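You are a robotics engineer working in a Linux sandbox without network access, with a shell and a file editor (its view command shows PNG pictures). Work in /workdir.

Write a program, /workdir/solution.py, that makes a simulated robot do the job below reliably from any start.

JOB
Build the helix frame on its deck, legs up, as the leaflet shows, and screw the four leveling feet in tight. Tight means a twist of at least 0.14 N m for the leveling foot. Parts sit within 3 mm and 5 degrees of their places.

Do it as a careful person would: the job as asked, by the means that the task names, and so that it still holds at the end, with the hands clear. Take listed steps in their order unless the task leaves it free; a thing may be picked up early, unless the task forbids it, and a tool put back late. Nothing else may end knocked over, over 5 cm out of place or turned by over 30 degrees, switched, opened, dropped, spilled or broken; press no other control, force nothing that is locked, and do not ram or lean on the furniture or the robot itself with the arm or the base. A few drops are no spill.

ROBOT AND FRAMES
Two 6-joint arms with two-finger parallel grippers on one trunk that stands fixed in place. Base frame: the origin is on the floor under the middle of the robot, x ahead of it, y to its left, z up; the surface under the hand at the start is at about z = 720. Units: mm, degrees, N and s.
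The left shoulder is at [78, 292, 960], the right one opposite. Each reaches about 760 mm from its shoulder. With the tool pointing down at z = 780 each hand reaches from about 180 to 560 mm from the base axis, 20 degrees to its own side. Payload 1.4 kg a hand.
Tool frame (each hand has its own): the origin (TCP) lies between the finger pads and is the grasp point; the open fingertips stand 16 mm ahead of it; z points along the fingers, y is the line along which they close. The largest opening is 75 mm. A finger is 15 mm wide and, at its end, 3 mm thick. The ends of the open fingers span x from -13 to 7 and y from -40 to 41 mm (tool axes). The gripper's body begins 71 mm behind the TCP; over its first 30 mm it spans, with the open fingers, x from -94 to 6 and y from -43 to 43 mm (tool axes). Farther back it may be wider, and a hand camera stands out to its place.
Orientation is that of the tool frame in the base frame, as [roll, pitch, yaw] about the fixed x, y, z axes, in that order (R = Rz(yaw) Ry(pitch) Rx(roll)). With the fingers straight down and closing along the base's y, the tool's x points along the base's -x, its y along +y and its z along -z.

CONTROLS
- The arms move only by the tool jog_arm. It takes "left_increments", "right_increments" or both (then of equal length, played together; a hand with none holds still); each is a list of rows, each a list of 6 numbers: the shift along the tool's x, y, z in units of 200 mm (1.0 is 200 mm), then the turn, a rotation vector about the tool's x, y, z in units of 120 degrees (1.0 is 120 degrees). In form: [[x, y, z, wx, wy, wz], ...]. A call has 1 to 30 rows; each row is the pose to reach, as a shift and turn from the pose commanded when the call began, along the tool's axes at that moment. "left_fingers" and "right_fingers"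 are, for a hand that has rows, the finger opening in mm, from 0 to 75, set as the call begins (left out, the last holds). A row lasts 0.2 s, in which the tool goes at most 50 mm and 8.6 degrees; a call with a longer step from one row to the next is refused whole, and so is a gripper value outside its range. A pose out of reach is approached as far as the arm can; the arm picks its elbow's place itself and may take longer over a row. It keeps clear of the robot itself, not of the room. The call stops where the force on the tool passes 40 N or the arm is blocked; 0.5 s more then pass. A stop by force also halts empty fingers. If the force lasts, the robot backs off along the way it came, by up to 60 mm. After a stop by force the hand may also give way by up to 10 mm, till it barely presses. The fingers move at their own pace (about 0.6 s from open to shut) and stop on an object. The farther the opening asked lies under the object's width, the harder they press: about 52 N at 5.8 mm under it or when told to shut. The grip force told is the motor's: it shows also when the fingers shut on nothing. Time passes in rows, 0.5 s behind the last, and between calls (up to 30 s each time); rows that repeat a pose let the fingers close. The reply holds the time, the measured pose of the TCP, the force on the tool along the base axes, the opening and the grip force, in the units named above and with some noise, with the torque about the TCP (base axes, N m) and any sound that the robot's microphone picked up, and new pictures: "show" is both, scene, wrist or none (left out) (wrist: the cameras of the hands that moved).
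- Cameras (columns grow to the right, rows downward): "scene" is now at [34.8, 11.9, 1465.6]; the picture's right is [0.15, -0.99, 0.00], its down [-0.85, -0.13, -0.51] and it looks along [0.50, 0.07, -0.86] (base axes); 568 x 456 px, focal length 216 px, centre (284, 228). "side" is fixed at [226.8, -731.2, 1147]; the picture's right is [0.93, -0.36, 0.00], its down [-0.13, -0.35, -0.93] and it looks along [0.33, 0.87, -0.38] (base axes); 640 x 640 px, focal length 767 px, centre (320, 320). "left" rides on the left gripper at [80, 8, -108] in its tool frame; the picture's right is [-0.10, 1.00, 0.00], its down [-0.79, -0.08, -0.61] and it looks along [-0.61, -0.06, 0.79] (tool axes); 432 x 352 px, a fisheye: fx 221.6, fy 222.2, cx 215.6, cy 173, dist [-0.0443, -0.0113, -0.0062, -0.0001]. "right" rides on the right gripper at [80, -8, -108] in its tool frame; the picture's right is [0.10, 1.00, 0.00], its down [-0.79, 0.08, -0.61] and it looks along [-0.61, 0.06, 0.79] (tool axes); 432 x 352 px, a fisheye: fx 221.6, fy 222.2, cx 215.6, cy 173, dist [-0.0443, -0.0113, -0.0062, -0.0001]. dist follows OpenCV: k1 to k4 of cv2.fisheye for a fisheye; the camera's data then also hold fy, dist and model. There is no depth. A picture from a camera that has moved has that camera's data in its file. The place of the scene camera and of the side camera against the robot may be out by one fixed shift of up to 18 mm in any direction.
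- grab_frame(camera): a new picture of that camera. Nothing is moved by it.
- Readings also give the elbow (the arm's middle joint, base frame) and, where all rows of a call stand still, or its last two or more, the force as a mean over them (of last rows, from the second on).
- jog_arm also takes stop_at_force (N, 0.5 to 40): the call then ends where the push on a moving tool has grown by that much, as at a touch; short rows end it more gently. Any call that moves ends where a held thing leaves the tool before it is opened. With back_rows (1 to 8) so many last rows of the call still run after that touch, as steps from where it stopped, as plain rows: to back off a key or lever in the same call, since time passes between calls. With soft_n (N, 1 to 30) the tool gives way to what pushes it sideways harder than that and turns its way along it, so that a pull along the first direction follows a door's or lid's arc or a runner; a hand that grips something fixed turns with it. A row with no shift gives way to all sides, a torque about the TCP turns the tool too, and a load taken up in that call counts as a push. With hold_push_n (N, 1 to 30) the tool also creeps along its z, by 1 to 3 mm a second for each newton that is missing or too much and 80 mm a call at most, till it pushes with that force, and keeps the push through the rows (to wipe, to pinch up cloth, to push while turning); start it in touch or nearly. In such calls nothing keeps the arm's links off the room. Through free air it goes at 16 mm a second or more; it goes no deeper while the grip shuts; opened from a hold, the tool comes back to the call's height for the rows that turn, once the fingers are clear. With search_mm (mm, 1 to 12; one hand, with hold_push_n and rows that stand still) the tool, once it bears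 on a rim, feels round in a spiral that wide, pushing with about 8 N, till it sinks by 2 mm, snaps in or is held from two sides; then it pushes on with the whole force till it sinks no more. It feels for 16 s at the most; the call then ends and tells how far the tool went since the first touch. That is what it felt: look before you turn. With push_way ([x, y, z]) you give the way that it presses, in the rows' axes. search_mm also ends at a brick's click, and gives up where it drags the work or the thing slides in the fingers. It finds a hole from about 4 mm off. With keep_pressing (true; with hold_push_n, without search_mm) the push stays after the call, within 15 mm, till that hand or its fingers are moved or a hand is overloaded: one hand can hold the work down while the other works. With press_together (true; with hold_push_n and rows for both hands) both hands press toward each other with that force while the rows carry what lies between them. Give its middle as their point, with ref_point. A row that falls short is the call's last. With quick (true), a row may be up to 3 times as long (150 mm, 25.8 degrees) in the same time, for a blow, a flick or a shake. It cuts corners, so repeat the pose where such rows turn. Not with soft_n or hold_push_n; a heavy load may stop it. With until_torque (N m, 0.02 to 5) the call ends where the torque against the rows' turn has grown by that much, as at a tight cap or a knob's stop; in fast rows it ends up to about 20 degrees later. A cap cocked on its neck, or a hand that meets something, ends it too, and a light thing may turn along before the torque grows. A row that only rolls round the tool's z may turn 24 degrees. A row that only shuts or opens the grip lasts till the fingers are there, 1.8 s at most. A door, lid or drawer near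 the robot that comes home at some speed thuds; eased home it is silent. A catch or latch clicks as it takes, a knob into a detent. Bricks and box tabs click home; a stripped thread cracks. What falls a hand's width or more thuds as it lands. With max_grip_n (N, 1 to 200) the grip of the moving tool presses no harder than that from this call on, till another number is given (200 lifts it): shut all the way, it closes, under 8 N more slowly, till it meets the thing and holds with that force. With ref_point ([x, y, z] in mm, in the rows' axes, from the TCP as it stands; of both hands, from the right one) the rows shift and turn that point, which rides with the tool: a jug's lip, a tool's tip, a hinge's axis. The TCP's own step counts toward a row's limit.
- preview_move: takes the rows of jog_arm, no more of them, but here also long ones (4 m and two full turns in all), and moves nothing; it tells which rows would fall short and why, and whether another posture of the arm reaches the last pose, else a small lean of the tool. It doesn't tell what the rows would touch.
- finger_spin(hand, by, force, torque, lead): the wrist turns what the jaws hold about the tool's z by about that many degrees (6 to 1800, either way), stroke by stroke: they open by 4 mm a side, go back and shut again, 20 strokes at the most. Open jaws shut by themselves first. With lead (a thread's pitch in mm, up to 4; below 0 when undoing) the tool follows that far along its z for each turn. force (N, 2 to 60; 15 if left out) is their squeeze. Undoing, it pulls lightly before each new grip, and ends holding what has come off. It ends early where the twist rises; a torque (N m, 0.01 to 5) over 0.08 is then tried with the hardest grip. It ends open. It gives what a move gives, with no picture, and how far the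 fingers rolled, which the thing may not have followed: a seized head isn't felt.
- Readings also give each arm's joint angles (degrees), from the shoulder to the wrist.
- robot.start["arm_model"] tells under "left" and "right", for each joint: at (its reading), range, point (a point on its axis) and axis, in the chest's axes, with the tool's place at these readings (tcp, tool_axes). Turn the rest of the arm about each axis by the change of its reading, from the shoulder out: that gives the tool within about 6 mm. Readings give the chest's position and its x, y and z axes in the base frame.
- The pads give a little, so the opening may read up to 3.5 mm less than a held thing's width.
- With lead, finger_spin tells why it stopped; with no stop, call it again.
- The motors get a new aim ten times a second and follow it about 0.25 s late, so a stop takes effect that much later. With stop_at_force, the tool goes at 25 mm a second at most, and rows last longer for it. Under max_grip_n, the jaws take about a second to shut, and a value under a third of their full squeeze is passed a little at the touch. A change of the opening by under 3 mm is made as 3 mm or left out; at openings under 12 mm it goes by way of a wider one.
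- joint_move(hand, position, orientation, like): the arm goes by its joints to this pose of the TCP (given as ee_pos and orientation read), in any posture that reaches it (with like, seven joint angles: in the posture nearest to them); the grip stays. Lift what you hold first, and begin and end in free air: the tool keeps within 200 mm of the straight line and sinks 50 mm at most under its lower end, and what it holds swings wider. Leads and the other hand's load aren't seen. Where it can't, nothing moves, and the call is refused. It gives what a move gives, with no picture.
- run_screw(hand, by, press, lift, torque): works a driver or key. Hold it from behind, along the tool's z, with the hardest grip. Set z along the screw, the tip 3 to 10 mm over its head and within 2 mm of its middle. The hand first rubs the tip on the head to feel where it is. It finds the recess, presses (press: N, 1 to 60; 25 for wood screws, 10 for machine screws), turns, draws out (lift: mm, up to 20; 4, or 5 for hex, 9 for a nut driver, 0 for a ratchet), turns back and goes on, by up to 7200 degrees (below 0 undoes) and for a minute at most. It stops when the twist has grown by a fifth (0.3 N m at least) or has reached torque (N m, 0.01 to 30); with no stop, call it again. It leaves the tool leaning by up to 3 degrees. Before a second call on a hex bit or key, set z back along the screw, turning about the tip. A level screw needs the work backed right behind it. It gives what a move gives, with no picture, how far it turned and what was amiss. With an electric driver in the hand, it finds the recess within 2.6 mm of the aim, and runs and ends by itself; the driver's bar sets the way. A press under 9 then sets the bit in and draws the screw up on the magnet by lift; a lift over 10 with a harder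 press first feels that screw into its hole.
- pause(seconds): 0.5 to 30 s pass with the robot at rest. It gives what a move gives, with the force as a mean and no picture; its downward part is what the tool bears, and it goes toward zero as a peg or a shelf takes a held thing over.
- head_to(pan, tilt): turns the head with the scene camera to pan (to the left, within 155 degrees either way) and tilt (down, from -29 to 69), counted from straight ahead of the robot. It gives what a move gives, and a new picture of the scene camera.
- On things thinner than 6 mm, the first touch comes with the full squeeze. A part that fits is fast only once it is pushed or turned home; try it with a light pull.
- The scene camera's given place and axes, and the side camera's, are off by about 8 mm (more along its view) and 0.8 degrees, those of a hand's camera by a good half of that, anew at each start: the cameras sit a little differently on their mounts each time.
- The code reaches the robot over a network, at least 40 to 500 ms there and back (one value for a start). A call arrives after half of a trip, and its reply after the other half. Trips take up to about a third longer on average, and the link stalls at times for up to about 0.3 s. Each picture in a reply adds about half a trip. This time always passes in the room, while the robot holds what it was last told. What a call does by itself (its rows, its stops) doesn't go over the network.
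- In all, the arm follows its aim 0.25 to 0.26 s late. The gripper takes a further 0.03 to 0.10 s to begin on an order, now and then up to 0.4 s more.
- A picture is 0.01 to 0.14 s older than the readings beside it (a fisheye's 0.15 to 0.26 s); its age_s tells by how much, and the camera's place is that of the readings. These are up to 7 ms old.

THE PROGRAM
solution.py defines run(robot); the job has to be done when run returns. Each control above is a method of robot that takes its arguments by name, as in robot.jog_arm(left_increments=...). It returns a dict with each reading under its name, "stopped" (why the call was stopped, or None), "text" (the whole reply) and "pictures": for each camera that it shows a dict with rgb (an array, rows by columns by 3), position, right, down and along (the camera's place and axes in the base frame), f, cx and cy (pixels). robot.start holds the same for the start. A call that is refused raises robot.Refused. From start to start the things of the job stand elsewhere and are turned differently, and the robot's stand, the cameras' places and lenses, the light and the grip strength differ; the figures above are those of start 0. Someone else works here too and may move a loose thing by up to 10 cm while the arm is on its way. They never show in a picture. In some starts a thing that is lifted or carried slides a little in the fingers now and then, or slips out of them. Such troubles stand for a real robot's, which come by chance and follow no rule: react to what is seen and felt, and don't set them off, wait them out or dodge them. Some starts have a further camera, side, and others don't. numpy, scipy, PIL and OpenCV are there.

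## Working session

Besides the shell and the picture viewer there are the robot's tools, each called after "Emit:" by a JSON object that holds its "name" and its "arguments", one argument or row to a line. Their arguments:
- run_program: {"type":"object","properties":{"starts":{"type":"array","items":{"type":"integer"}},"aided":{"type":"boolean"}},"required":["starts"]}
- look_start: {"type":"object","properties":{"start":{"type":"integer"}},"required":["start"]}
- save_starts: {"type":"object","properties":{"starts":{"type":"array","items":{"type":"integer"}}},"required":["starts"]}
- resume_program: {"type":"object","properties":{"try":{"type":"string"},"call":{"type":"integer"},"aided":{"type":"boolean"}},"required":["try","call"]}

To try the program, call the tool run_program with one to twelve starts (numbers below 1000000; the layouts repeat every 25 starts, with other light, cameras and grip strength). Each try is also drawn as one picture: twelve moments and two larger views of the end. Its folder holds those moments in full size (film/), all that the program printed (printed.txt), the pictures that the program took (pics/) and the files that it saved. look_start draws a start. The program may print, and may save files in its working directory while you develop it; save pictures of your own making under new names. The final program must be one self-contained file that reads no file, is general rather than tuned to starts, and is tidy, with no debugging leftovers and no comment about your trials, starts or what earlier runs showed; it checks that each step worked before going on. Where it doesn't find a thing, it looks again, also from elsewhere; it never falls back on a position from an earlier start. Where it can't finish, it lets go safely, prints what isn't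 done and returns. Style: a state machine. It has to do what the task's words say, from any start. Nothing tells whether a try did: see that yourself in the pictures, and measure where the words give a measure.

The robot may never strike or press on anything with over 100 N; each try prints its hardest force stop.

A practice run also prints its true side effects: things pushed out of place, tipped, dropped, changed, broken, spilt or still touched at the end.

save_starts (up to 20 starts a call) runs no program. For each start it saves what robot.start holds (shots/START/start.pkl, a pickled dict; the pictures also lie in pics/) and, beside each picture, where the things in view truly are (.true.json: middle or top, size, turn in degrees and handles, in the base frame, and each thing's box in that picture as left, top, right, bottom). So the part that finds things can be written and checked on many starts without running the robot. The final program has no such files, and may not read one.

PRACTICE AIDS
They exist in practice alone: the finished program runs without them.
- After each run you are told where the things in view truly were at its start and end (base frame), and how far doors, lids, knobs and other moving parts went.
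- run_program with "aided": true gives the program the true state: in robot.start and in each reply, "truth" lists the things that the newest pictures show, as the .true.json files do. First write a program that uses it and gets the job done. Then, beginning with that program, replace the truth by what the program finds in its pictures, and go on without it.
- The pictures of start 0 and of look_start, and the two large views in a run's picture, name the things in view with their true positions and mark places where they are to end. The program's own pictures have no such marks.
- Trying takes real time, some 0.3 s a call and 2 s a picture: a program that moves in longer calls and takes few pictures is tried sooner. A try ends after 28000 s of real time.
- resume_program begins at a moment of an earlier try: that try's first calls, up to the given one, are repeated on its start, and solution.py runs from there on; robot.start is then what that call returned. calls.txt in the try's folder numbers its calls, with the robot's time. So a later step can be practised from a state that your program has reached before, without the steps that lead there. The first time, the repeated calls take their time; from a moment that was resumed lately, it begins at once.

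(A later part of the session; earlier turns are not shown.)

```bash
cd /workdir/dev; cat src/65_plan.py
```

```text
# ---------------------------------------------------------------- how each kind of part is held and where it goes

class Kind:
    """Grasps are tool poses in the part's frame. Its places, seats and then stands for a while, are poses in the deck's."""

    def __init__(self, shape, grasps, seats, turns, lift, stands=()):
        grasps = [g for g in grasps if not within(carry(g[0], BODY_POINTS), shape.boxes, 10).any()]
        self.shape, self.seats, self.places, self.lift = shape, seats, [*seats, *stands], lift
        self.grasps, self.costs, self.widths, self.openings = (np.array(column) for column in zip(*grasps))
        self.turns = np.array([turn(z=angle) for angle in np.arange(turns) * 360 / turns])


def joist_grasps(length):
    """Grasps from the top, and for a fallen joist from the bottom and across its height."""
    spots = np.arange(20 - length / 2, length / 2 - 10, 10)
    cuts = [*CROSS_ROWS] if length > 300 else []
    tops = [(down((x, 0, -10), yaw, tilt), 0.05 * max(abs(x) - 25, 0) + 0.08 * abs(tilt), JOIST_WIDTH, 28)
            for x in spots for yaw in (0, 180) for tilt in range(-30, 41, 10) if all(abs(x - cut) > 14 for cut in cuts)]
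    fallen = [(shift(z=-20) @ turn(x=roll) @ down((x, 0, height), yaw, tilt), 3 + 0.04 * abs(x) + 0.1 * abs(tilt), width, width + 18)
              for roll, height, width in ((180, 10, JOIST_WIDTH), (90, 14.5, 40), (-90, 14.5, 40))
              for x in (-118, -90, -25, 25, 90, 118) for yaw in (0, 180) for tilt in range(-30, 31, 15)]
    return tops + fallen


def leg_grasps():
    """Grasps from the top, and for a fallen leg from the side."""
    tops = [(down((0, 0, -22), yaw, tilt) @ shift(2, 0, -5), 0.04 * abs(tilt) + 0.002 * tilt ** 2, LEG_WIDTH, 46)
            for yaw in range(0, 360, 90) for tilt in range(-45, 61, 15)]
    fallen = [(turn(z=yaw) @ shift(z=z) @ turn(y=90) @ down((0, 0, height), flip, tilt), cost + 0.08 * abs(tilt), LEG_WIDTH, opening)
              for yaw in range(0, 360, 90) for z in (-15, -38, -62, -85) for flip in (0, 180) for tilt in range(-45, 46, 15)
              for height, opening, cost in ((10, 46, 3), (16, 36, 7))]
    return tops + fallen


def head_grasp(yaw, tilt, depth=5.0):
    """A grasp of a foot's head, with the fingertips this far beyond its middle."""
    return down((0, 0, 0), yaw, tilt) @ shift(1.5, 0, depth - 16)


def stud_grasp(tilt):
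    """A grasp of a foot's stud, with the fingertips just short of the head."""
    pose = down((0, 0, 0), 0, 180 + tilt) @ shift(1, 0, -11)
    return shift(z=-HEAD / 2 - 3.5 - carry(pose, [(7, 0, 16), (-8, 0, 16)])[:, 2].max()) @ pose


def foot_grasps():
    """The same grasps of head and stud from each like turn. Those of no set width are rough: they serve only to move it."""
    heads = [(head_grasp(0, tilt), 0.07 * abs(tilt) + 0.12 * max(tilt - 35, 0) + cramped, 2 * HEAD_RADIUS, opening)
             for tilt in range(-90, 91, 15) for opening, cramped in ((46, 0), (39, 4))]
    studs = [(stud_grasp(tilt), 0.02 * abs(tilt), 2 * STUD_RADIUS, 24) for tilt in range(-20, 101, 10)]
    rough = [(shift(z=-STUD / 2) @ turn(x=side) @ head_grasp(0, 0), 4, 0, 42) for side in (90, -90)]
    rough += [(head_grasp(0, tilt, depth), 5 - depth, 0, 42) for tilt in range(-180, 180, 30) for depth in (0, -4)]
    return [(turn(z=yaw) @ pose, *rest) for yaw in range(0, 360, 15) for pose, *rest in heads + studs + rough]


KINDS = {
    "long joist": Kind(LONG_JOIST, joist_grasps(320), [shift(0, y, FRAME_TOP) for y in LONG_ROWS], 2, 68,
                       [shift(0, y, FRAME_TOP + 7) for y in (-45, 45)]),
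    "cross joist": Kind(CROSS_JOIST, joist_grasps(260), [planar(x, 0, FRAME_TOP, 90) for x in CROSS_ROWS], 2, 68,
                        [planar(x, y, FRAME_TOP + 40, 90) for x in (-67, 67) for y in (-16, 16)]),
    "leg": Kind(LEG, leg_grasps(), [shift(x, y, DECK_TOP + LEG_HEIGHT) for x, y in POCKETS], 4, 60,
                [shift(x, y, DECK_TOP + LEG_HEIGHT) for x in (-50, 50) for y in (-45, 45)]),
    "foot": Kind(FOOT, foot_grasps(), [shift(x, y, DECK_TOP + LEG_HEIGHT + THREAD + HEAD / 2) for x, y in POCKETS], 24, 42),
}

# ---------------------------------------------------------------- planning

NEEDED, PLENTY = 6.0, 16.0  # room of a posture that will just do, and that leaves nothing to wish for
NEVER = -1000.0
GRAZE = 50.0  # the cost of a pose in which the hand may brush something
STAND_OFF = 55.0  # how far a hand keeps back before it takes a part from the other
PARTING = 11.0  # how far the giving hand then opens
APART = 40.0  # the gap that the arms keep between them
PARKS = {"left": down((270, 310, 980)), "right": down((270, -390, 980))}
SPOTS = np.dstack([GRID, np.full(GRID.shape[:2], TABLE)])[::5, ::5].reshape(-1, 3)


def hand_blocks(opening):
    """Boxes, in the tool's frame, that hold the gripper with its camera while it lets go of something this wide."""
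    blocks = [box((-94, 6), span(0, 96), (-105, -68)), box((-80, -8), span(0, 72), (-260, -105)),
              box((66, 110), span(0, 52), (-135, -95)), box((0, 70), span(0, 20), (-126, -106))]
    return np.array(blocks + [box(x, span(0, opening + PARTING + 2 * y.max()), z) for x, y, z in map(np.transpose, FINGER_LAYERS)])


def spread_out(spots, ranks, apart, count):
    """The best of these spots that keep apart from each other."""
    chosen = []
    for spot in spots[np.argsort(-ranks)]:
        if len(chosen) < count and all(norm(spot - rival) > apart for rival in chosen):
            chosen.append(spot)
    return chosen


def weaker(first, second):
    """The score of two steps, one after the other."""
    return np.minimum(first, second) + 0.01 * (first + second)


class Route:
    """One way to bring a part nearer to its seat: who takes it and how, whether it is passed on, and where it stops.

    It may stop in another seat or on a stand; with no stop it is laid down in an open spot, to be taken anew.
    """

    def __init__(self, score, part, seat, hand=None, grasp=None, stop=None, passed=False):
        self.score, self.part, self.seat, self.hand, self.grasp = score, part, seat, hand, grasp
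        self.stop, self.passed = stop, passed


class Planner:
    """Chooses hands, grasps and ways from what the world model holds."""

    def __init__(self, world):
        self.world, self.fences, self.edge = world, [], None
        self.whim = np.zeros(3)  # a liking for lines of sight, which changes with each setback

    def relief(self, without=()):
        world = self.world
        return Relief([block for item in world.items if item not in without and item.parent not in HANDS and not item.lost
                       for block in carry(world.pose(item), item.shape.blocks)] + self.fences)

    def table(self, margin):
        """The spots that are on the table, or no farther than margin off it. It goes on a little beside the racks."""
        sides = [y for item in self.world.parts("rack") for y in carry(self.world.pose(item), item.shape.skin)[:, 1]]
        return SPOTS[(SPOTS[:, 0] > self.edge - margin) & (SPOTS[:, 1] > min(sides) - margin - 70) & (SPOTS[:, 1] < max(sides) + margin + 70)]

    def ease(self, hand, tools, openings, relief, lift, needed=NEEDED):
        """A score for working at each of these tool poses, having come straight down by lift."""
        room = np.minimum(self.world.room(hand, tools), self.world.room(hand, shift(z=lift) @ tools) + 3)
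        openings, scores = np.broadcast_to(openings, room.shape), np.full(room.shape, NEVER)
        tips = hand_points(0)[:, 2] > -25
        for opening in np.unique(openings):
            tried = (room > needed) & (openings == opening)
            if tried.any():
                points = carry_all(tools[tried], hand_points(opening))
                lack = np.maximum(2 - relief.above(points[:, tips], 2).min(1), 3.5 - relief.above(points[:, ~tips], 6).min(1) / 2)
                snug = sum(relief.above(points, margin).min(1) < 2 for margin in (6, 12))
                scores[tried] = np.where(lack < 3, np.minimum(room[tried], PLENTY) - 2 * snug - (GRAZE + 4 * lack) * (lack >= 0), NEVER)
        return scores

    def takes(self, hand, kind, pose, relief):
        """For each grasp, the score of taking a part that has this pose."""
        return self.ease(hand, pose @ kind.grasps, kind.openings, relief, kind.lift) - kind.costs

    def _puts(self, hand, kind, place, relief, grasps, widths, needed):
        tools = (self.world.frame("deck") @ kind.places[place] @ kind.turns)[:, None] @ grasps
        scores = self.ease(hand, tools, widths + 16, relief, kind.lift, needed)
        return scores - 0.2 * np.clip(45 - self.world.spare(hand, tools), 0, 45)  # a stretched arm is less exact

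    def puts(self, hand, kind, place, relief):
        """For each grasp, the score of putting a part in one of its places."""
        scores, exact = np.full(len(kind.grasps), NEVER), kind.widths > 0
        scores[exact] = self._puts(hand, kind, place, relief, kind.grasps[exact], kind.widths[exact], NEEDED).max(0)
        return scores - kind.costs

    def puts_held(self, part, place, relief):
        """For each like turn, the score of putting a held part in one of its places."""
        return self._puts(part.parent, KINDS[part.kind], place, relief, inv(part.pose)[None], part.width, 2.0)[:, 0]

    def routes(self, parts, seats):
        """The best route for each of these like parts to each of these seats."""
        name, around = parts[0].kind, self.relief(parts)
        kind, world = KINDS[name], self.world
        stops = range(len(kind.seats), len(kind.places)) or world.free_seats(name)
        puts = functools.lru_cache(None)(lambda hand, place: self.puts(hand, kind, place, around))

        @functools.lru_cache(None)
        def onward(stop, seat):
            start = world.frame("deck") @ kind.places[stop]
            return max(weaker(self.takes(hand, kind, start, around), puts(hand, seat)).max() for hand in HANDS)

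        @functools.lru_cache(None)
        def takes(part, hand):
            if part.parent in HANDS:
                return np.array([PLENTY if part.parent == hand else NEVER])
            return self.takes(hand, kind, world.pose(part), self.relief([part])) - part.shunned

        @functools.lru_cache(None)
        def first_step(part, hand, place, passed):
            held = part.parent == hand
            if takes(part, hand).max() < NEVER / 2:
                return NEVER, None
            if passed:
                holds = (inv(part.pose)[None], [part.width]) if held else (kind.grasps, kind.widths)
                return next(self.pairs(kind, *holds, takes(part, hand), puts(other(hand), place)), (NEVER, None))[:2]
            if held:
                return self.puts_held(part, place, around).max() + 5, None
            scores = weaker(takes(part, hand), puts(hand, place))
            return scores.max(), scores.argmax()

        found = {}
        for part, seat in itertools.product(parts, seats):
            hand = max(HANDS, key=lambda side: takes(part, side).max())
            scores = takes(part, hand)
            best = Route(scores.max() - (30 if name == "foot" else 60), part, seat, hand, scores.argmax())
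            for passed, stop, hand in itertools.product((False, True), [seat, *stops], HANDS):
                toll = 12 * passed + 10 * (stop != seat) + 12 * part.failures[passed]
                if best.score < PLENTY - toll and (stop == seat or best.score < onward(stop, seat) - toll):
                    score, grasp = first_step(part, hand, stop, passed)
                    score = (score if stop == seat else weaker(score, onward(stop, seat))) - toll
                    if score > best.score:
                        best = Route(score, part, seat, hand, grasp, stop, passed)
            found[part, seat] = best
        return found

    def next_route(self, parts, seats):
        """Shares the seats out among the parts, and gives the hardest route; those that bode ill wait till last."""
        found = self.routes(parts, seats)
        count = min(len(parts), len(seats))
        shares = [[found[pair] for pair in zip(some, order)]
                  for some in itertools.combinations(parts, count) for order in itertools.permutations(seats, count)]
        best = max(shares, key=lambda routes: sum(max(route.score, -100) for route in routes))
        return min((route for route in best if route.score > NEVER / 2), default=None,
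                   key=lambda route: (route.stop is None or route.score < -GRAZE / 2 or np.max(route.part.shunned) > 9, route.score))

    @staticmethod
    def pairs(kind, grasps, widths, gives, gets):
        """Yields, best first, the score of giving and receiving grasps that leave each other alone, and these two."""
        givers = np.flatnonzero((gives > NEVER / 2) & (np.array(widths) > 0))
        getters, balls = np.flatnonzero(gets > NEVER / 2), HAND_BALLS[[1, 2, 4, 5, 6, 7]]
        if not len(givers) or not len(getters):
            return
        middles = [carry_all(poses, balls[:, :3]).reshape(-1, 3) for poses in (grasps[givers], kind.grasps[getters])]
        gaps = distance.cdist(*middles).reshape(len(givers), len(balls), len(getters), -1) - balls[:, 3, None, None] - balls[:, 3]
        scores = np.where(gaps.min((1, 3)) > 15, weaker(gives[givers, None], gets[getters]), NEVER)
        sight = np.linspace(CAMERA - 30 * EZ, (0, 0, 10), 10)[:-2]
        for at in np.argsort(-scores, axis=None)[:600]:
            i, j = np.unravel_index(at, scores.shape)
            giver, getter = givers[i], getters[j]
            own = np.vstack([hand_points(kind.openings[getter]), hand_points(kind.widths[getter]), sight])
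            points, blocks = carry(inv(grasps[giver]) @ kind.grasps[getter], own), hand_blocks(widths[giver])
            if scores[i, j] > NEVER / 2 and not within(points[own[:, 2] > -5], blocks, 2).any() \
                    and not within(points[own[:, 2] <= -5], blocks, 12).any():
                yield scores[i, j], giver, getter

    def meeting(self, part, stop):
        """A pose of the giving tool in the air, and a grasp by which the other hand can take the part there for its stop."""
        world, kind, relief, giver = self.world, KINDS[part.kind], self.relief(), part.parent
        taker, rng = other(giver), np.random.default_rng(part.failures[True])
        pairs = list(self.pairs(kind, inv(part.pose)[None], [part.width], np.array([PLENTY]), self.puts(taker, kind, stop, relief)))
        if not pairs:
            return None, None
        merits, _, grasps = (np.array(column) for column in zip(*pairs))
        picks, tools = rng.integers(len(pairs), size=12000), np.tile(np.eye(4), (12000, 1, 1))
        tools[:, :3, :3] = Rotation.from_quat(rng.normal(size=(12000, 4))).as_matrix()
        tools[:, :3, 3] = rng.uniform((280, -100, 900), (480, 100, 1040), (12000, 3))
        for scale in (1.0, 0.6, 0.3, 0.0):
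            takers = tools @ part.pose @ kind.grasps[grasps[picks]]
            room = np.min([world.room(hand, poses @ shift(z=-back))
                           for hand, poses in ((giver, tools), (taker, takers)) for back in (0, STAND_OFF)], 0)
            likings = 0.6 * merits[picks] - 2 * (tools + takers)[:, 2, 2] - 0.01 * tools[:, 2, 3]
            few = np.argsort(-np.minimum(room, PLENTY) - likings)[:400]
            gaps, limbs = world.gaps(giver, tools[few], takers[few]), len(LIMB_BALLS)
            apart = np.minimum(gaps[:, :limbs].min((1, 2)), gaps[..., :limbs].min((1, 2)))
            points = [carry_all(poses[few] @ shift(z=-back), hand_points(50)) for poses in (tools, takers) for back in (0, STAND_OFF)]
            points.append(carry_all(tools[few] @ part.pose, part.shape.skin))
            clear = relief.above(np.hstack(points), 16).min(1)
            room = np.min([room[few], NEEDED + (apart - APART - 5) / 3, NEEDED + (clear - 30) / 2], 0)
            order = np.argsort(-np.minimum(room, PLENTY) - likings[few] - 20 * (room > NEEDED))[:60]
            picks, tools = np.repeat(picks[few[order]], 40), np.repeat(tools[few[order]], 40, axis=0)
            noise = rng.normal(size=(2, len(tools), 3)) * scale * (np.arange(len(tools)) % 40 > 0)[:, None]
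            tools[:, :3, :3] = Rotation.from_rotvec(0.2 * noise[0]).as_matrix() @ tools[:, :3, :3]
            tools[:, :3, 3] += 25 * noise[1]
        return (tools[0], grasps[picks[0]]) if room[order[0]] > NEEDED else (None, None)

    def clearing(self, part):
        """A pose in an open spot at which the held part can be laid down, as low and as upright as may be."""
        hand, relief, opening = part.parent, self.relief(), part.width + 16
        spots = self.table(-70)
        rank = np.minimum(self.world.room(hand, np.array([down(spot + 30 * EZ) for spot in spots])), 20)
        rank += 6 * sum(relief.above(spots, margin) > -height for margin, height in ((30, 10), (50, 25), (70, 25)))
        tools = np.array([down(spot + 300 * EZ, yaw, tilt) for spot in spread_out(spots, rank, 50, 8)
                          for yaw in range(0, 360, 30) for tilt in range(-30, 46, 15)])
        tools[:, 2, 3] -= np.minimum(relief.above(carry_all(tools @ part.pose, part.shape.skin)).min(1) - 1,
                                     relief.above(carry_all(tools, hand_points(opening)), 2).min(1) - 3)
        poses = tools @ part.pose
        scores = self.ease(hand, tools, opening, relief, KINDS[part.kind].lift) + 10 * poses[:, 2, 2] - 0.3 * poses[:, 2, 3]
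        return poses[scores.argmax()]

    def stroke(self, foot):
        """The hand, tilt and yaws, in clockwise order, of the best stroke for turning a foot."""
        centre, relief = shift(*self.world.pose(foot)[:3, 3]), self.relief([foot])
        yaws, best = np.arange(360, -360, -5.0), (NEVER, None, 0, [])
        for hand, tilt in itertools.product(HANDS, (0, 12, 24, 36, 48)):
            tools = centre @ np.array([head_grasp(yaw, tilt, 2.0) for yaw in yaws[:72]])
            labels, count = ndimage.label(np.tile(self.ease(hand, tools, 48, relief, 30), 2) > NEEDED + 1)
            if count:
                run = yaws[labels == np.bincount(labels)[1:].argmax() + 1]
                best = max(best, (min(len(run) * 5, 200) - 2.0 * tilt, hand, tilt, run), key=lambda entry: entry[0])
        return best[1:]

    def haven(self, hand, rivals):
        """A pose near its park at which a hand leaves room for the other one at each of the poses rivals."""
        world, side = self.world, np.sign(PARKS[hand][1, 3])
        moves = np.array(list(itertools.product((0, -60, 60), (0, 70, 140), (0, 70, 140), (0, 20, 40), (0, 40, 80))))
        tools = np.array([down(PARKS[hand][:3, 3] + (x, side * y, z), side * yaw, tilt) for x, y, z, tilt, yaw in moves])
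        usable = (world.room(hand, tools) > NEEDED) & (self.relief().above(carry_all(tools, hand_points(75)), 16).min(1) > 25)
        gaps = np.min([world.gaps(hand, tools, rival).min((1, 2)) for rival in rivals], 0)
        return tools[np.where(usable, np.minimum(gaps, APART + 20) - 0.03 * abs(moves).sum(1), NEVER).argmax()]

    def outlooks(self, hand, point, far, favour, rivals):
        """Tool poses from which the hand's camera sees a point past the other arm, and their scores. favour rates lines of sight."""
        world, relief = self.world, self.relief()
        ahead = math.degrees(math.atan2(*(point - world.chains[hand].base)[1::-1]))
        options = np.array(list(itertools.product((0, 40, 90), range(-150, 151, 15), range(-30, 81, 10))))
        tools = np.array([down(point, ahead + yaw, tilt) @ shift(*(far + back) * np.array([0.24, 0, -0.97]) - CAMERA)
                          for back, yaw, tilt in options])
        room = world.room(hand, tools)
        usable = (room > 2) & (relief.above(carry_all(tools, hand_points(75)), 16).min(1) > 25)
        for rival in rivals:
            usable[usable] = world.gaps(hand, tools[usable], rival).min((1, 2)) > APART
        eyes, (middles, radii) = carry_all(tools, CAMERA[None])[:, 0], world.balls(other(hand), rivals[-1])
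        bulky = radii > 30
        hidden = (np.linalg.norm(np.linspace(point, eyes, 12)[..., None, :] - middles[bulky], axis=-1) < radii[bulky]).any((0, 2))
        sights = lengthen(eyes - point)
        scores = np.minimum(room, 12) - abs(options) @ (0.05, 0.025, 0.05) + favour(sights) + sights @ self.whim
        return tools, np.where(usable, scores - 15 * (hidden | ~relief.shows(eyes, point)), NEVER)

    def side_views(self, part, tool):
        """The free hand's outlooks on a part that the other is about to lower from this pose: along the fingers' closing line."""
        lift, small = KINDS[part.kind].lift, part.kind == "foot"

        def favour(sights):
            return 16 * abs(sights @ tool[:3, 1]) - 12 * small * (sights[:, 0] - 0.3).clip(0)  # a foot hardly shows against the robot

        return self.outlooks(other(part.parent), carry(tool @ part.pose, part.shape.skin.mean(0)) - lift / 2 * EZ,
                             190 if small else 260, favour, [tool, shift(z=-lift) @ tool, shift(z=-lift / 2) @ tool])

    def like_turn(self, part, stop):
        """The like turn in which a held part is best put at its stop, with the free hand looking on."""
        kind, scores = KINDS[part.kind], self.puts_held(part, stop, self.relief())
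        tools = shift(z=kind.lift) @ self.world.frame("deck") @ kind.places[stop] @ kind.turns @ inv(part.pose)
        good = np.flatnonzero(scores > scores.max() - 7)
        return kind.turns[max(good, key=lambda at: scores[at] + 0.25 * self.side_views(part, tools[at])[1].max(initial=-10))]

    def vantage(self, hand, tools, scores):
        """The best of these outlooks to which the hand finds a way, or None."""
        eyes = carry_all(tools, CAMERA[None])[:, 0]
        for tried in range(6):
            best = scores.argmax()
            if scores[best] > NEVER and self.way(hand, tools[best], 75)[1] < 6:
                return tools[best]
            scores = np.where(np.linalg.norm(eyes - eyes[best], axis=1) > 50 + 20 * tried, scores, NEVER)
        return None

    def way(self, hand, goal, opening):
        """Joint angles that lead to a tool pose over the things on the table and past the other arm, and the room that they lack."""
        world, relief, start, held = self.world, self.relief(), self.world.tool(hand), self.world.held(hand)
        points = np.vstack([hand_points(opening), *([carry(held.pose, held.shape.skin)] if held else [])])
        first, last, limits = world.angles[hand], world.readings(hand, goal), world.chains[hand].limits

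        def raised(pose, level):
            inward = unit(np.r_[world.chains[hand].base[:2] - pose[:2, 3], 0])
            tries = np.array([shift(*(inward * step + EZ * (level - pose[2, 3]))) @ pose for step in range(0, 160, 20)])
            return tries[np.minimum(world.room(hand, tries), NEEDED).argmax()]

        def rate(vias):
            stops = [first, *np.clip(vias, limits[:, 0] + 6, limits[:, 1] - 6), last] if len(vias) else [first, last]
            path = np.vstack([np.linspace(a, b, 2 + int(abs(b - a).max() / 3.5)) for a, b in zip(stops, stops[1:])])
            tools = world.tools(hand, path)
            clear = np.min([relief.above(carry_all(tools, points), 16).min(1), 22 + 3 * (world.room(hand, tools) - 2),
                            world.gaps(hand, tools, world.tool(other(hand))).min((1, 2)) - 8], 0)
            eased = 3.0 * np.arange(len(path))
            lack = np.maximum(np.minimum(np.minimum(clear[0] + eased, clear[-1] + eased[::-1]), 22) - clear, 0)
            return (np.minimum(lack, 60) ** 2 + 0.1 * lack).sum() + len(path), stops[1:], lack.max()

        best, top, rng = rate([]), max(start[2, 3], goal[2, 3]), np.random.default_rng(0)
        detours = [[raised(pose, top + rise) for pose in (start, goal)] for rise in (0, 35, 80, 130, 190)]
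        detours += [[goal @ shift(z=-90)], [start @ shift(z=-90)], [start @ shift(z=-90), goal @ shift(z=-90)]]
        for vias in detours + [None] * 250:
            if best[2] < (2 if vias else 4):
                break
            if vias:
                vias = [world.readings(hand, pose) for pose in vias]
            else:
                vias = best[1][:-1] if len(best[1]) > 2 else np.linspace([first, *best[1]][-2], last, 3)[:2]
                vias = vias + rng.normal(size=(2, 6)) * rng.choice([3, 8, 20]) * (rng.random((2, 1)) < 0.7)
            best = min(best, rate(vias), key=lambda entry: entry[0])
        return best[1:]

    def pull(self):
        """The shift, first aside and then back, that brings the deck nearer yet leaves it well on the table."""
        world = self.world
        deck = world.frame("deck")
        rim = carry(deck, DECK.skin[DECK.skin[:, 2] == 0])
        others = cKDTree(np.vstack([carry(world.pose(item), item.shape.skin)[:, :2] for item in world.items
                                    if item.parent not in ("deck", *HANDS) and not item.lost]))
        nearest = max(self.edge + 105, 245 + abs(deck[0, :2] * (135, 105)).max())
        best = (0.0, np.zeros(3))
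        for length, side in itertools.product(np.arange(deck[0, 3] - nearest, 15, -10), range(-40, 41, 4)):
            gaps = [others.query((rim + (-back, side, 0))[:, :2])[0].min() for back in np.linspace(0, length, 12)]
            if min(gaps) > 2.5:
                best = max(best, (length + 3 * min(min(gaps), 14) - 0.6 * abs(side), np.array([-length, side, 0.0])),
                           key=lambda entry: entry[0])
        return best[1]

    def handle(self, way):
        """A free hand, and its grasp of one of the deck's brackets, to pull the deck this way."""
        world, relief, best = self.world, self.relief(), (-GRAZE / 2, None, None)
        grasps = np.array([down((i * x, j * y, 38), yaw + flip, tilt) for i in (1, -1) for j in (1, -1)
                           for x, y, yaw in ((101, 89, 90), (119, 71, 0)) for flip in (0, 180) for tilt in range(-20, 41, 10)])
        tools = world.frame("deck") @ grasps
        for hand in (hand for hand in HANDS if not world.held(hand)):
            scores = np.minimum(self.ease(hand, tools, 28, relief, 50), world.room(hand, shift(*way) @ tools))
            scores -= 0.02 * tools[:, 0, 3] + 8 * tools[:, 2, 2]
            best = max(best, (scores.max(), hand, grasps[scores.argmax()]), key=lambda entry: entry[0])
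        return best[1:]
```

```bash
cd /workdir/dev; cat src/60_arm.py; sed -n 70,85p ../runs/023_start170/calls.txt | cut -c1-400
```

```text
# ---------------------------------------------------------------- moving an arm

SHAKE = np.array([0.3, 1.2, -1.1, 1.0, 0.6, 0.7])  # a swing, in degrees, that just frees each joint from its friction
DRAG = np.array([0.25, 0.9, 0.3, 0.55, 0.5, 0.35])  # how far friction holds each joint behind its aim
CALM = [*np.linspace(1.6, 0.6, 13), 0]  # swings that die away


class Arm:
    """Sends rows to one arm, and keeps track of the joint angles that its motors aim at."""

    def __init__(self, robot, world, hand):
        self.robot, self.world, self.hand = robot, world, hand
        self.chain = world.chains[hand]
        self.aim, self.synced = world.angles[hand], None
        self.droop = np.array([0, -0.08, -0.25, 0.15, 0, 0])
        self.reply = robot.start

    @property
    def angles(self):
        return self.world.angles[self.hand]

    @property
    def tool(self):
        return self.world.tool(self.hand)

    @property
    def opening(self):
        return self.world.openings[self.hand]

    @property
    def sure(self):
        """Whether the aim is known exactly: a stop of either arm resets it to where the tool is."""
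        return self.synced == self.world.stops and abs(self.aim - self.angles).max() < 2.5

    def take(self, reply):
        self.reply = reply
        self.world.read(reply)
        if reply["stopped"]:
            self.aim = self.angles
        return reply

    def jump(self, angles):
        """A move by the joints in free air, after which the aim is known exactly."""
        pose = self.chain.pose(angles)
        reply = self.robot.joint_move(hand=self.hand, position=pose[:3, 3].tolist(),
                                      orientation=to_euler(pose[:3, :3]).tolist(), like=np.insert(angles, 2, 0).tolist())
        self.aim, self.synced = angles, self.world.stops
        return self.take(reply)

    def rows(self, aims):
        back = inv(self.chain.pose(self.aim))
        steps = [back @ self.chain.pose(aim) for aim in aims]
        return [[*(step[:3, 3] / 200).tolist(), *(rotvec(step[:3, :3]) / 120).tolist()] for step in steps]

    def spaced(self, aims, most):
        """The aims, with more between them wherever a step would exceed most (mm, degrees) or rush a joint."""
        out, last = [], self.aim
        for aim in aims:
            for count in itertools.count(1 + int(abs(aim - last).max() / (1.2 * most[1]))):
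                poses = [self.chain.pose(q) for q in np.linspace(last, aim, count + 1)]
                steps = np.array([gap(a, b) for a, b in zip(poses, poses[1:])]).reshape(-1, 2, 3)
                if (np.linalg.norm(steps, axis=2) < most).all():
                    break
            out += list(np.linspace(last, aim, count + 1)[1:])
            last = aim
        return out

    def play(self, aims, fingers=None, show=False, **options):
        aims = self.spaced(aims, (44, 20 if options.get("quick") else 8.2))
        if fingers is not None:
            options[self.hand + "_fingers"] = float(fingers)
        for first in range(0, len(aims), 30):
            part = aims[first:first + 30]
            if show and first + 30 >= len(aims):
                options["show"] = "wrist"
            options[self.hand + "_increments"] = self.rows(part)
            reply = self.robot.jog_arm(**options)
            self.aim = part[-1]
            if self.take(reply)["stopped"]:
                break
        return self.reply

    def aims(self, poses):
        return [self.world.readings(self.hand, pose) + self.droop for pose in poses]

    def shaken(self, poses, sizes=1.2):
        """Aims that swing about these poses, so that friction leaves no joint behind."""
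        sizes = np.broadcast_to(sizes, len(poses)) * (-1) ** np.arange(len(poses))
        return [aim + SHAKE * size for aim, size in zip(self.aims(poses), sizes)]

    def led(self, poses):
        """Aims that run ahead of these poses by as much as friction holds each joint back."""
        aims = np.array(self.aims(poses))
        return list(aims + DRAG * np.tanh(np.gradient(aims, axis=0) / 0.15))

    def line(self, goal, step=12.0, start=None):
        """An even number of poses along the straight way from the tool, or from start, to goal."""
        start = self.tool if start is None else start
        way = gap(start, goal)
        count = 2 * max(1, math.ceil(max(norm(way[:3]) / step, norm(way[3:]) / 5) / 2))
        return [nudge(start, way * (k + 1) / count) for k in range(count)]

    def slide(self, goal, step=8.0, **options):
        """Goes straight to a pose, shaking itself free of friction, and stands still there."""
        line = self.line(goal, step)
        return self.play(self.shaken(line + [goal] * 2, [1.2] * len(line) + [0, 0]), **options)

    def settle(self, goal, step=6.0, **options):
        """Goes straight to a pose in free air, comes to rest on it, and learns how far the arm droops there."""
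        line = self.line(goal, step) if norm(gap(self.tool, goal)[:3]) > step else []
        reply = self.play(self.shaken(line + [goal] * len(CALM), [1.2] * len(line) + CALM), **options)
        miss = self.world.readings(self.hand, goal) - self.angles
        if abs(miss).max() < 1.0:
            self.droop = self.droop + 0.35 * miss
        return reply

    def reach(self, goal, near=1.5, tries=3, **options):
        """Settles again and again, aiming against its miss, till it is near a pose. Returns the miss in mm."""
        bias = np.zeros(6)
        for _ in range(tries):
            stopped = self.settle(nudge(goal, bias), **options)["stopped"]
            miss = gap(self.tool, goal)
            if stopped or norm(miss[:3]) < near:
                break
            bias += 0.4 * miss
        return norm(miss[:3])

    def relax(self):
        """Takes the aim back to where the tool is, so that it neither pushes nor pulls."""
        return self.play(self.shaken([self.tool] * 5, [1.2, 1.0, 0.8, 0.6, 0]))

    def grip(self, opening, **options):
        return self.play([self.aim] * 3, fingers=opening, **options)

    def torque(self, point):
        """The torque, in N m, that acts on the tool about the plumb line through a point."""
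        lever = (self.tool[:3, 3] - point) / 1000
        return self.reply[self.hand + "_torque"][2] + np.cross(lever, self.reply[self.hand + "_contact_force"])[2]
70 217.8 s jog_arm
71 220.8 s jog_arm
72 225.4 s jog_arm
73 226.7 s jog_arm
74 232.6 s jog_arm
75 234.2 s jog_arm
76 237.7 s jog_arm
77 239.1 s jog_arm
78 243.1 s jog_arm
79 244.0 s jog_arm
80 247.0 s jog_arm
81 249.9 s jog_arm
82 251.1 s jog_arm
83 254.0 s jog_arm
84 255.3 s jog_arm
85 258.1 s jog_arm
```

```bash
cd /workdir/dev; cat rp.py; cat devlib.py; cat pv.py
```

```text
"""replays a run with its own solution.py and stores the state before every observe in RUN/obs.pkl;
   load(run) gives (R, obs); state(R,o) rebuilds a World of the present source for one of them."""
from devlib import *
import copy
class Done(Exception): pass
class Fake:
    class Refused(Exception): pass
    def __init__(s,R): s.R=R;s.start=R[0][2];s.n=0
    def __getattr__(s,name):
        def call(**k):
            s.n+=1
            if s.n>=len(s.R) or s.R[s.n][0]!=name: raise Done(f'{s.n} {name}')
            return dict(s.R[s.n][2])
        return call
def rundir(run): return run if os.path.isdir(str(run)) else glob.glob(f'/workdir/runs/{run}')[0]
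def make(run):
    d=rundir(run);R=records(d);g={'OFFLINE':True,'__name__':'sol'};exec(compile(open(d+'/solution.py').read(),'sol','exec'),g)
    g['log']=lambda *a:None;g['_print']=lambda *a:None;robot=Fake(R);obs=[];W=g['World'];oo=W.observe;ov=W.view
    def view(self,reply,camera):
        v=ov(self,reply,camera);v.call=next(i for i in range(robot.n,-1,-1) if camera in (R[i][2].get('pictures') or {}) and R[i][2]['pictures'][camera] is reply['pictures'][camera]);return v
    def observe(self,views,free=None,wide=False):
        obs.append(dict(n=robot.n,mean=self.mean.copy(),cov=self.cov.copy(),angles=dict(self.angles),openings=dict(self.openings),wide=wide,
            items=[(i.kind,i.parent,i.pose.copy(),i.seat,i.lost) for i in self.items],views=[(v.camera,v.call) for v in views],
            free={self.items.index(i):s for i,s in (free or {}).items()},scene=self.scene_camera))
        return oo(self,views,free,wide)
    W.observe=observe;W.view=view
    try: g['run'](robot)
    except Done as e: print('replay ended',e)
    pickle.dump(obs,open(d+'/obs.pkl','wb'))
def load(run):
    d=rundir(run)
    if os.path.exists(d+'/obs.stream'):
        O=[];f=open(d+'/obs.stream','rb')
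        while True:
            try: O.append(pickle.load(f));O[-1]['cov']=O[-1]['cov'].astype(float)
            except Exception: return records(d),O
    if not os.path.exists(d+'/obs.pkl'): make(run)
    return records(d),pickle.load(open(d+'/obs.pkl','rb'))
def state(R,o):
    W=World(R[0][2]);W.mean,W.cov,W.angles,W.openings,W.scene_camera=o['mean'].copy(),o['cov'].copy(),dict(o['angles']),dict(o['openings']),o['scene']
    for k,p,pose,seat,lost in o['items']:
        sh=DECK if k=='deck' else {'joist rack':JOIST_RACK,'leg rack':LEG_RACK}[p] if k=='rack' else KINDS[k].shape
        it=Item(k,sh,p,pose.copy(),lost);it.seat=seat;W.items.append(it)
    for it,a in zip(W.items,o.get('astray',[])):
        if a: it.astray,it.shape=True,it.shape.astray
    return W,[W.view(R[c][2],cam) for cam,c in o['views']],{W.items[i]:s for i,s in o['free'].items()}
def redo(R,o):
    W,V,F=state(R,o);old=W.accept(W.measure(V,F,o['wide']));return W,old,F
load=functools.lru_cache(None)(load)
def show(pairs,sc=2,cols=3,crop=None):
    ims=[]
    for run,n in [(r,n) for r,ns in pairs for n in ns]:
        R,O=load(run)
        o=next(o for o in O if o['n']==n);W,V,F=state(R,o)
        keep={i:i.pose for i in F};fit=W.measure(V,F,o['wide'])
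        for i,p in keep.items(): i.pose=p
        im=overlay(fit,0,sc)
        if crop and F:
            i=list(F)[0];c=(V[0].pixels(carry(W.pose(i),(0,0,-25 if i.kind=='leg' else 0)))*sc).astype(int);im=cv2.getRectSubPix(im,(crop,crop),(float(c[0]),float(c[1])))
        cv2.putText(im,str(n),(5,20),0,.7,(0,255,255),2);ims.append(im)
    sheet(ims,cols)
if __name__=='__main__':
    for r in sys.argv[1:]: make(r)
import glob, json, pickle, os, sys
def source(skip=()):
    return '\n\n'.join(open(f).read() for f in sorted(glob.glob('/workdir/dev/src/*.py')) if os.path.basename(f)[:2] not in skip)
for _f in sorted(glob.glob('/workdir/dev/src/*.py')):
    exec(compile(open(_f).read(),_f,'exec'))
np.set_printoptions(precision=2,suppress=True,linewidth=170)
def loadpic(base):
    p=json.load(open(base+'.json')); p['rgb']=cv2.imread(base+'.png')[:,:,::-1].copy(); return p
def things(s):
    seen={}
    for f in sorted(glob.glob(f'/workdir/shots/{s}/pics/*.true.json')):
        for t in json.load(open(f))['things']: seen[(t['name'],tuple(t['centre']))]=t
    return list(seen.values())
def overlay(fit,v=0,sc=2):
    view=fit.views[v]
    im=cv2.resize(view.rgb[:,:,::-1],None,fx=sc,fy=sc,interpolation=cv2.INTER_CUBIC).copy()
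    scene=fit.layout(fit.x)
    for k,t in fit.traces:
        if k!=v: continue
        uv=view.project(carry(scene[v][t.index][1],t.points))
        for p,g in zip(uv,t.good):
            c=np.rint((p+0.5)*sc-0.5).astype(int)
            cv2.circle(im,(int(c[0]),int(c[1])),1,(0,200,0) if g else (255,0,255),-1)
    return im
def sheet(ims,cols,path='/tmp/a.png'):
    h=max(i.shape[0] for i in ims);w=max(i.shape[1] for i in ims)
    out=np.zeros((h*(-(-len(ims)//cols)),w*cols,3),np.uint8)
    for k,i in enumerate(ims): out[k//cols*h:k//cols*h+i.shape[0],k%cols*w:k%cols*w+i.shape[1]]=i
    cv2.imwrite(path,out)
def records(run):
    import glob
    d=run if os.path.isdir(str(run)) else glob.glob(f'/workdir/runs/{run}*')[0]
    out=[];f=open(d+'/rec.pkl','rb')
    while True:
        try: n,k,r=pickle.load(f)
        except Exception: break
        for p in (r.get('pictures') or {}).values(): p['rgb']=cv2.imdecode(p['rgb'],1)
        out.append((n,k,r))
    return out
"""python3 pv.py RUN calls... [-s scale] [-c cols]: raw pictures of those calls"""
from devlib import *
a=sys.argv[1:];sc=1.;cols=4
if '-s' in a: i=a.index('-s');sc=float(a[i+1]);del a[i:i+2]
if '-c' in a: i=a.index('-c');cols=int(a[i+1]);del a[i:i+2]
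if os.path.exists('/tmp/a.png'): os.remove('/tmp/a.png')
ims=[]
for x in a:
    if 'start' in x: R=records('/workdir/runs/'+x);continue
    for c,p in R[int(x)][2]['pictures'].items():
        im=cv2.resize(p['rgb'][:,:,::-1],None,fx=sc,fy=sc,interpolation=cv2.INTER_CUBIC).copy();cv2.putText(im,x+c[0],(5,20),0,.7,(0,255,255),2);ims.append(im)
sheet(ims,cols)
```

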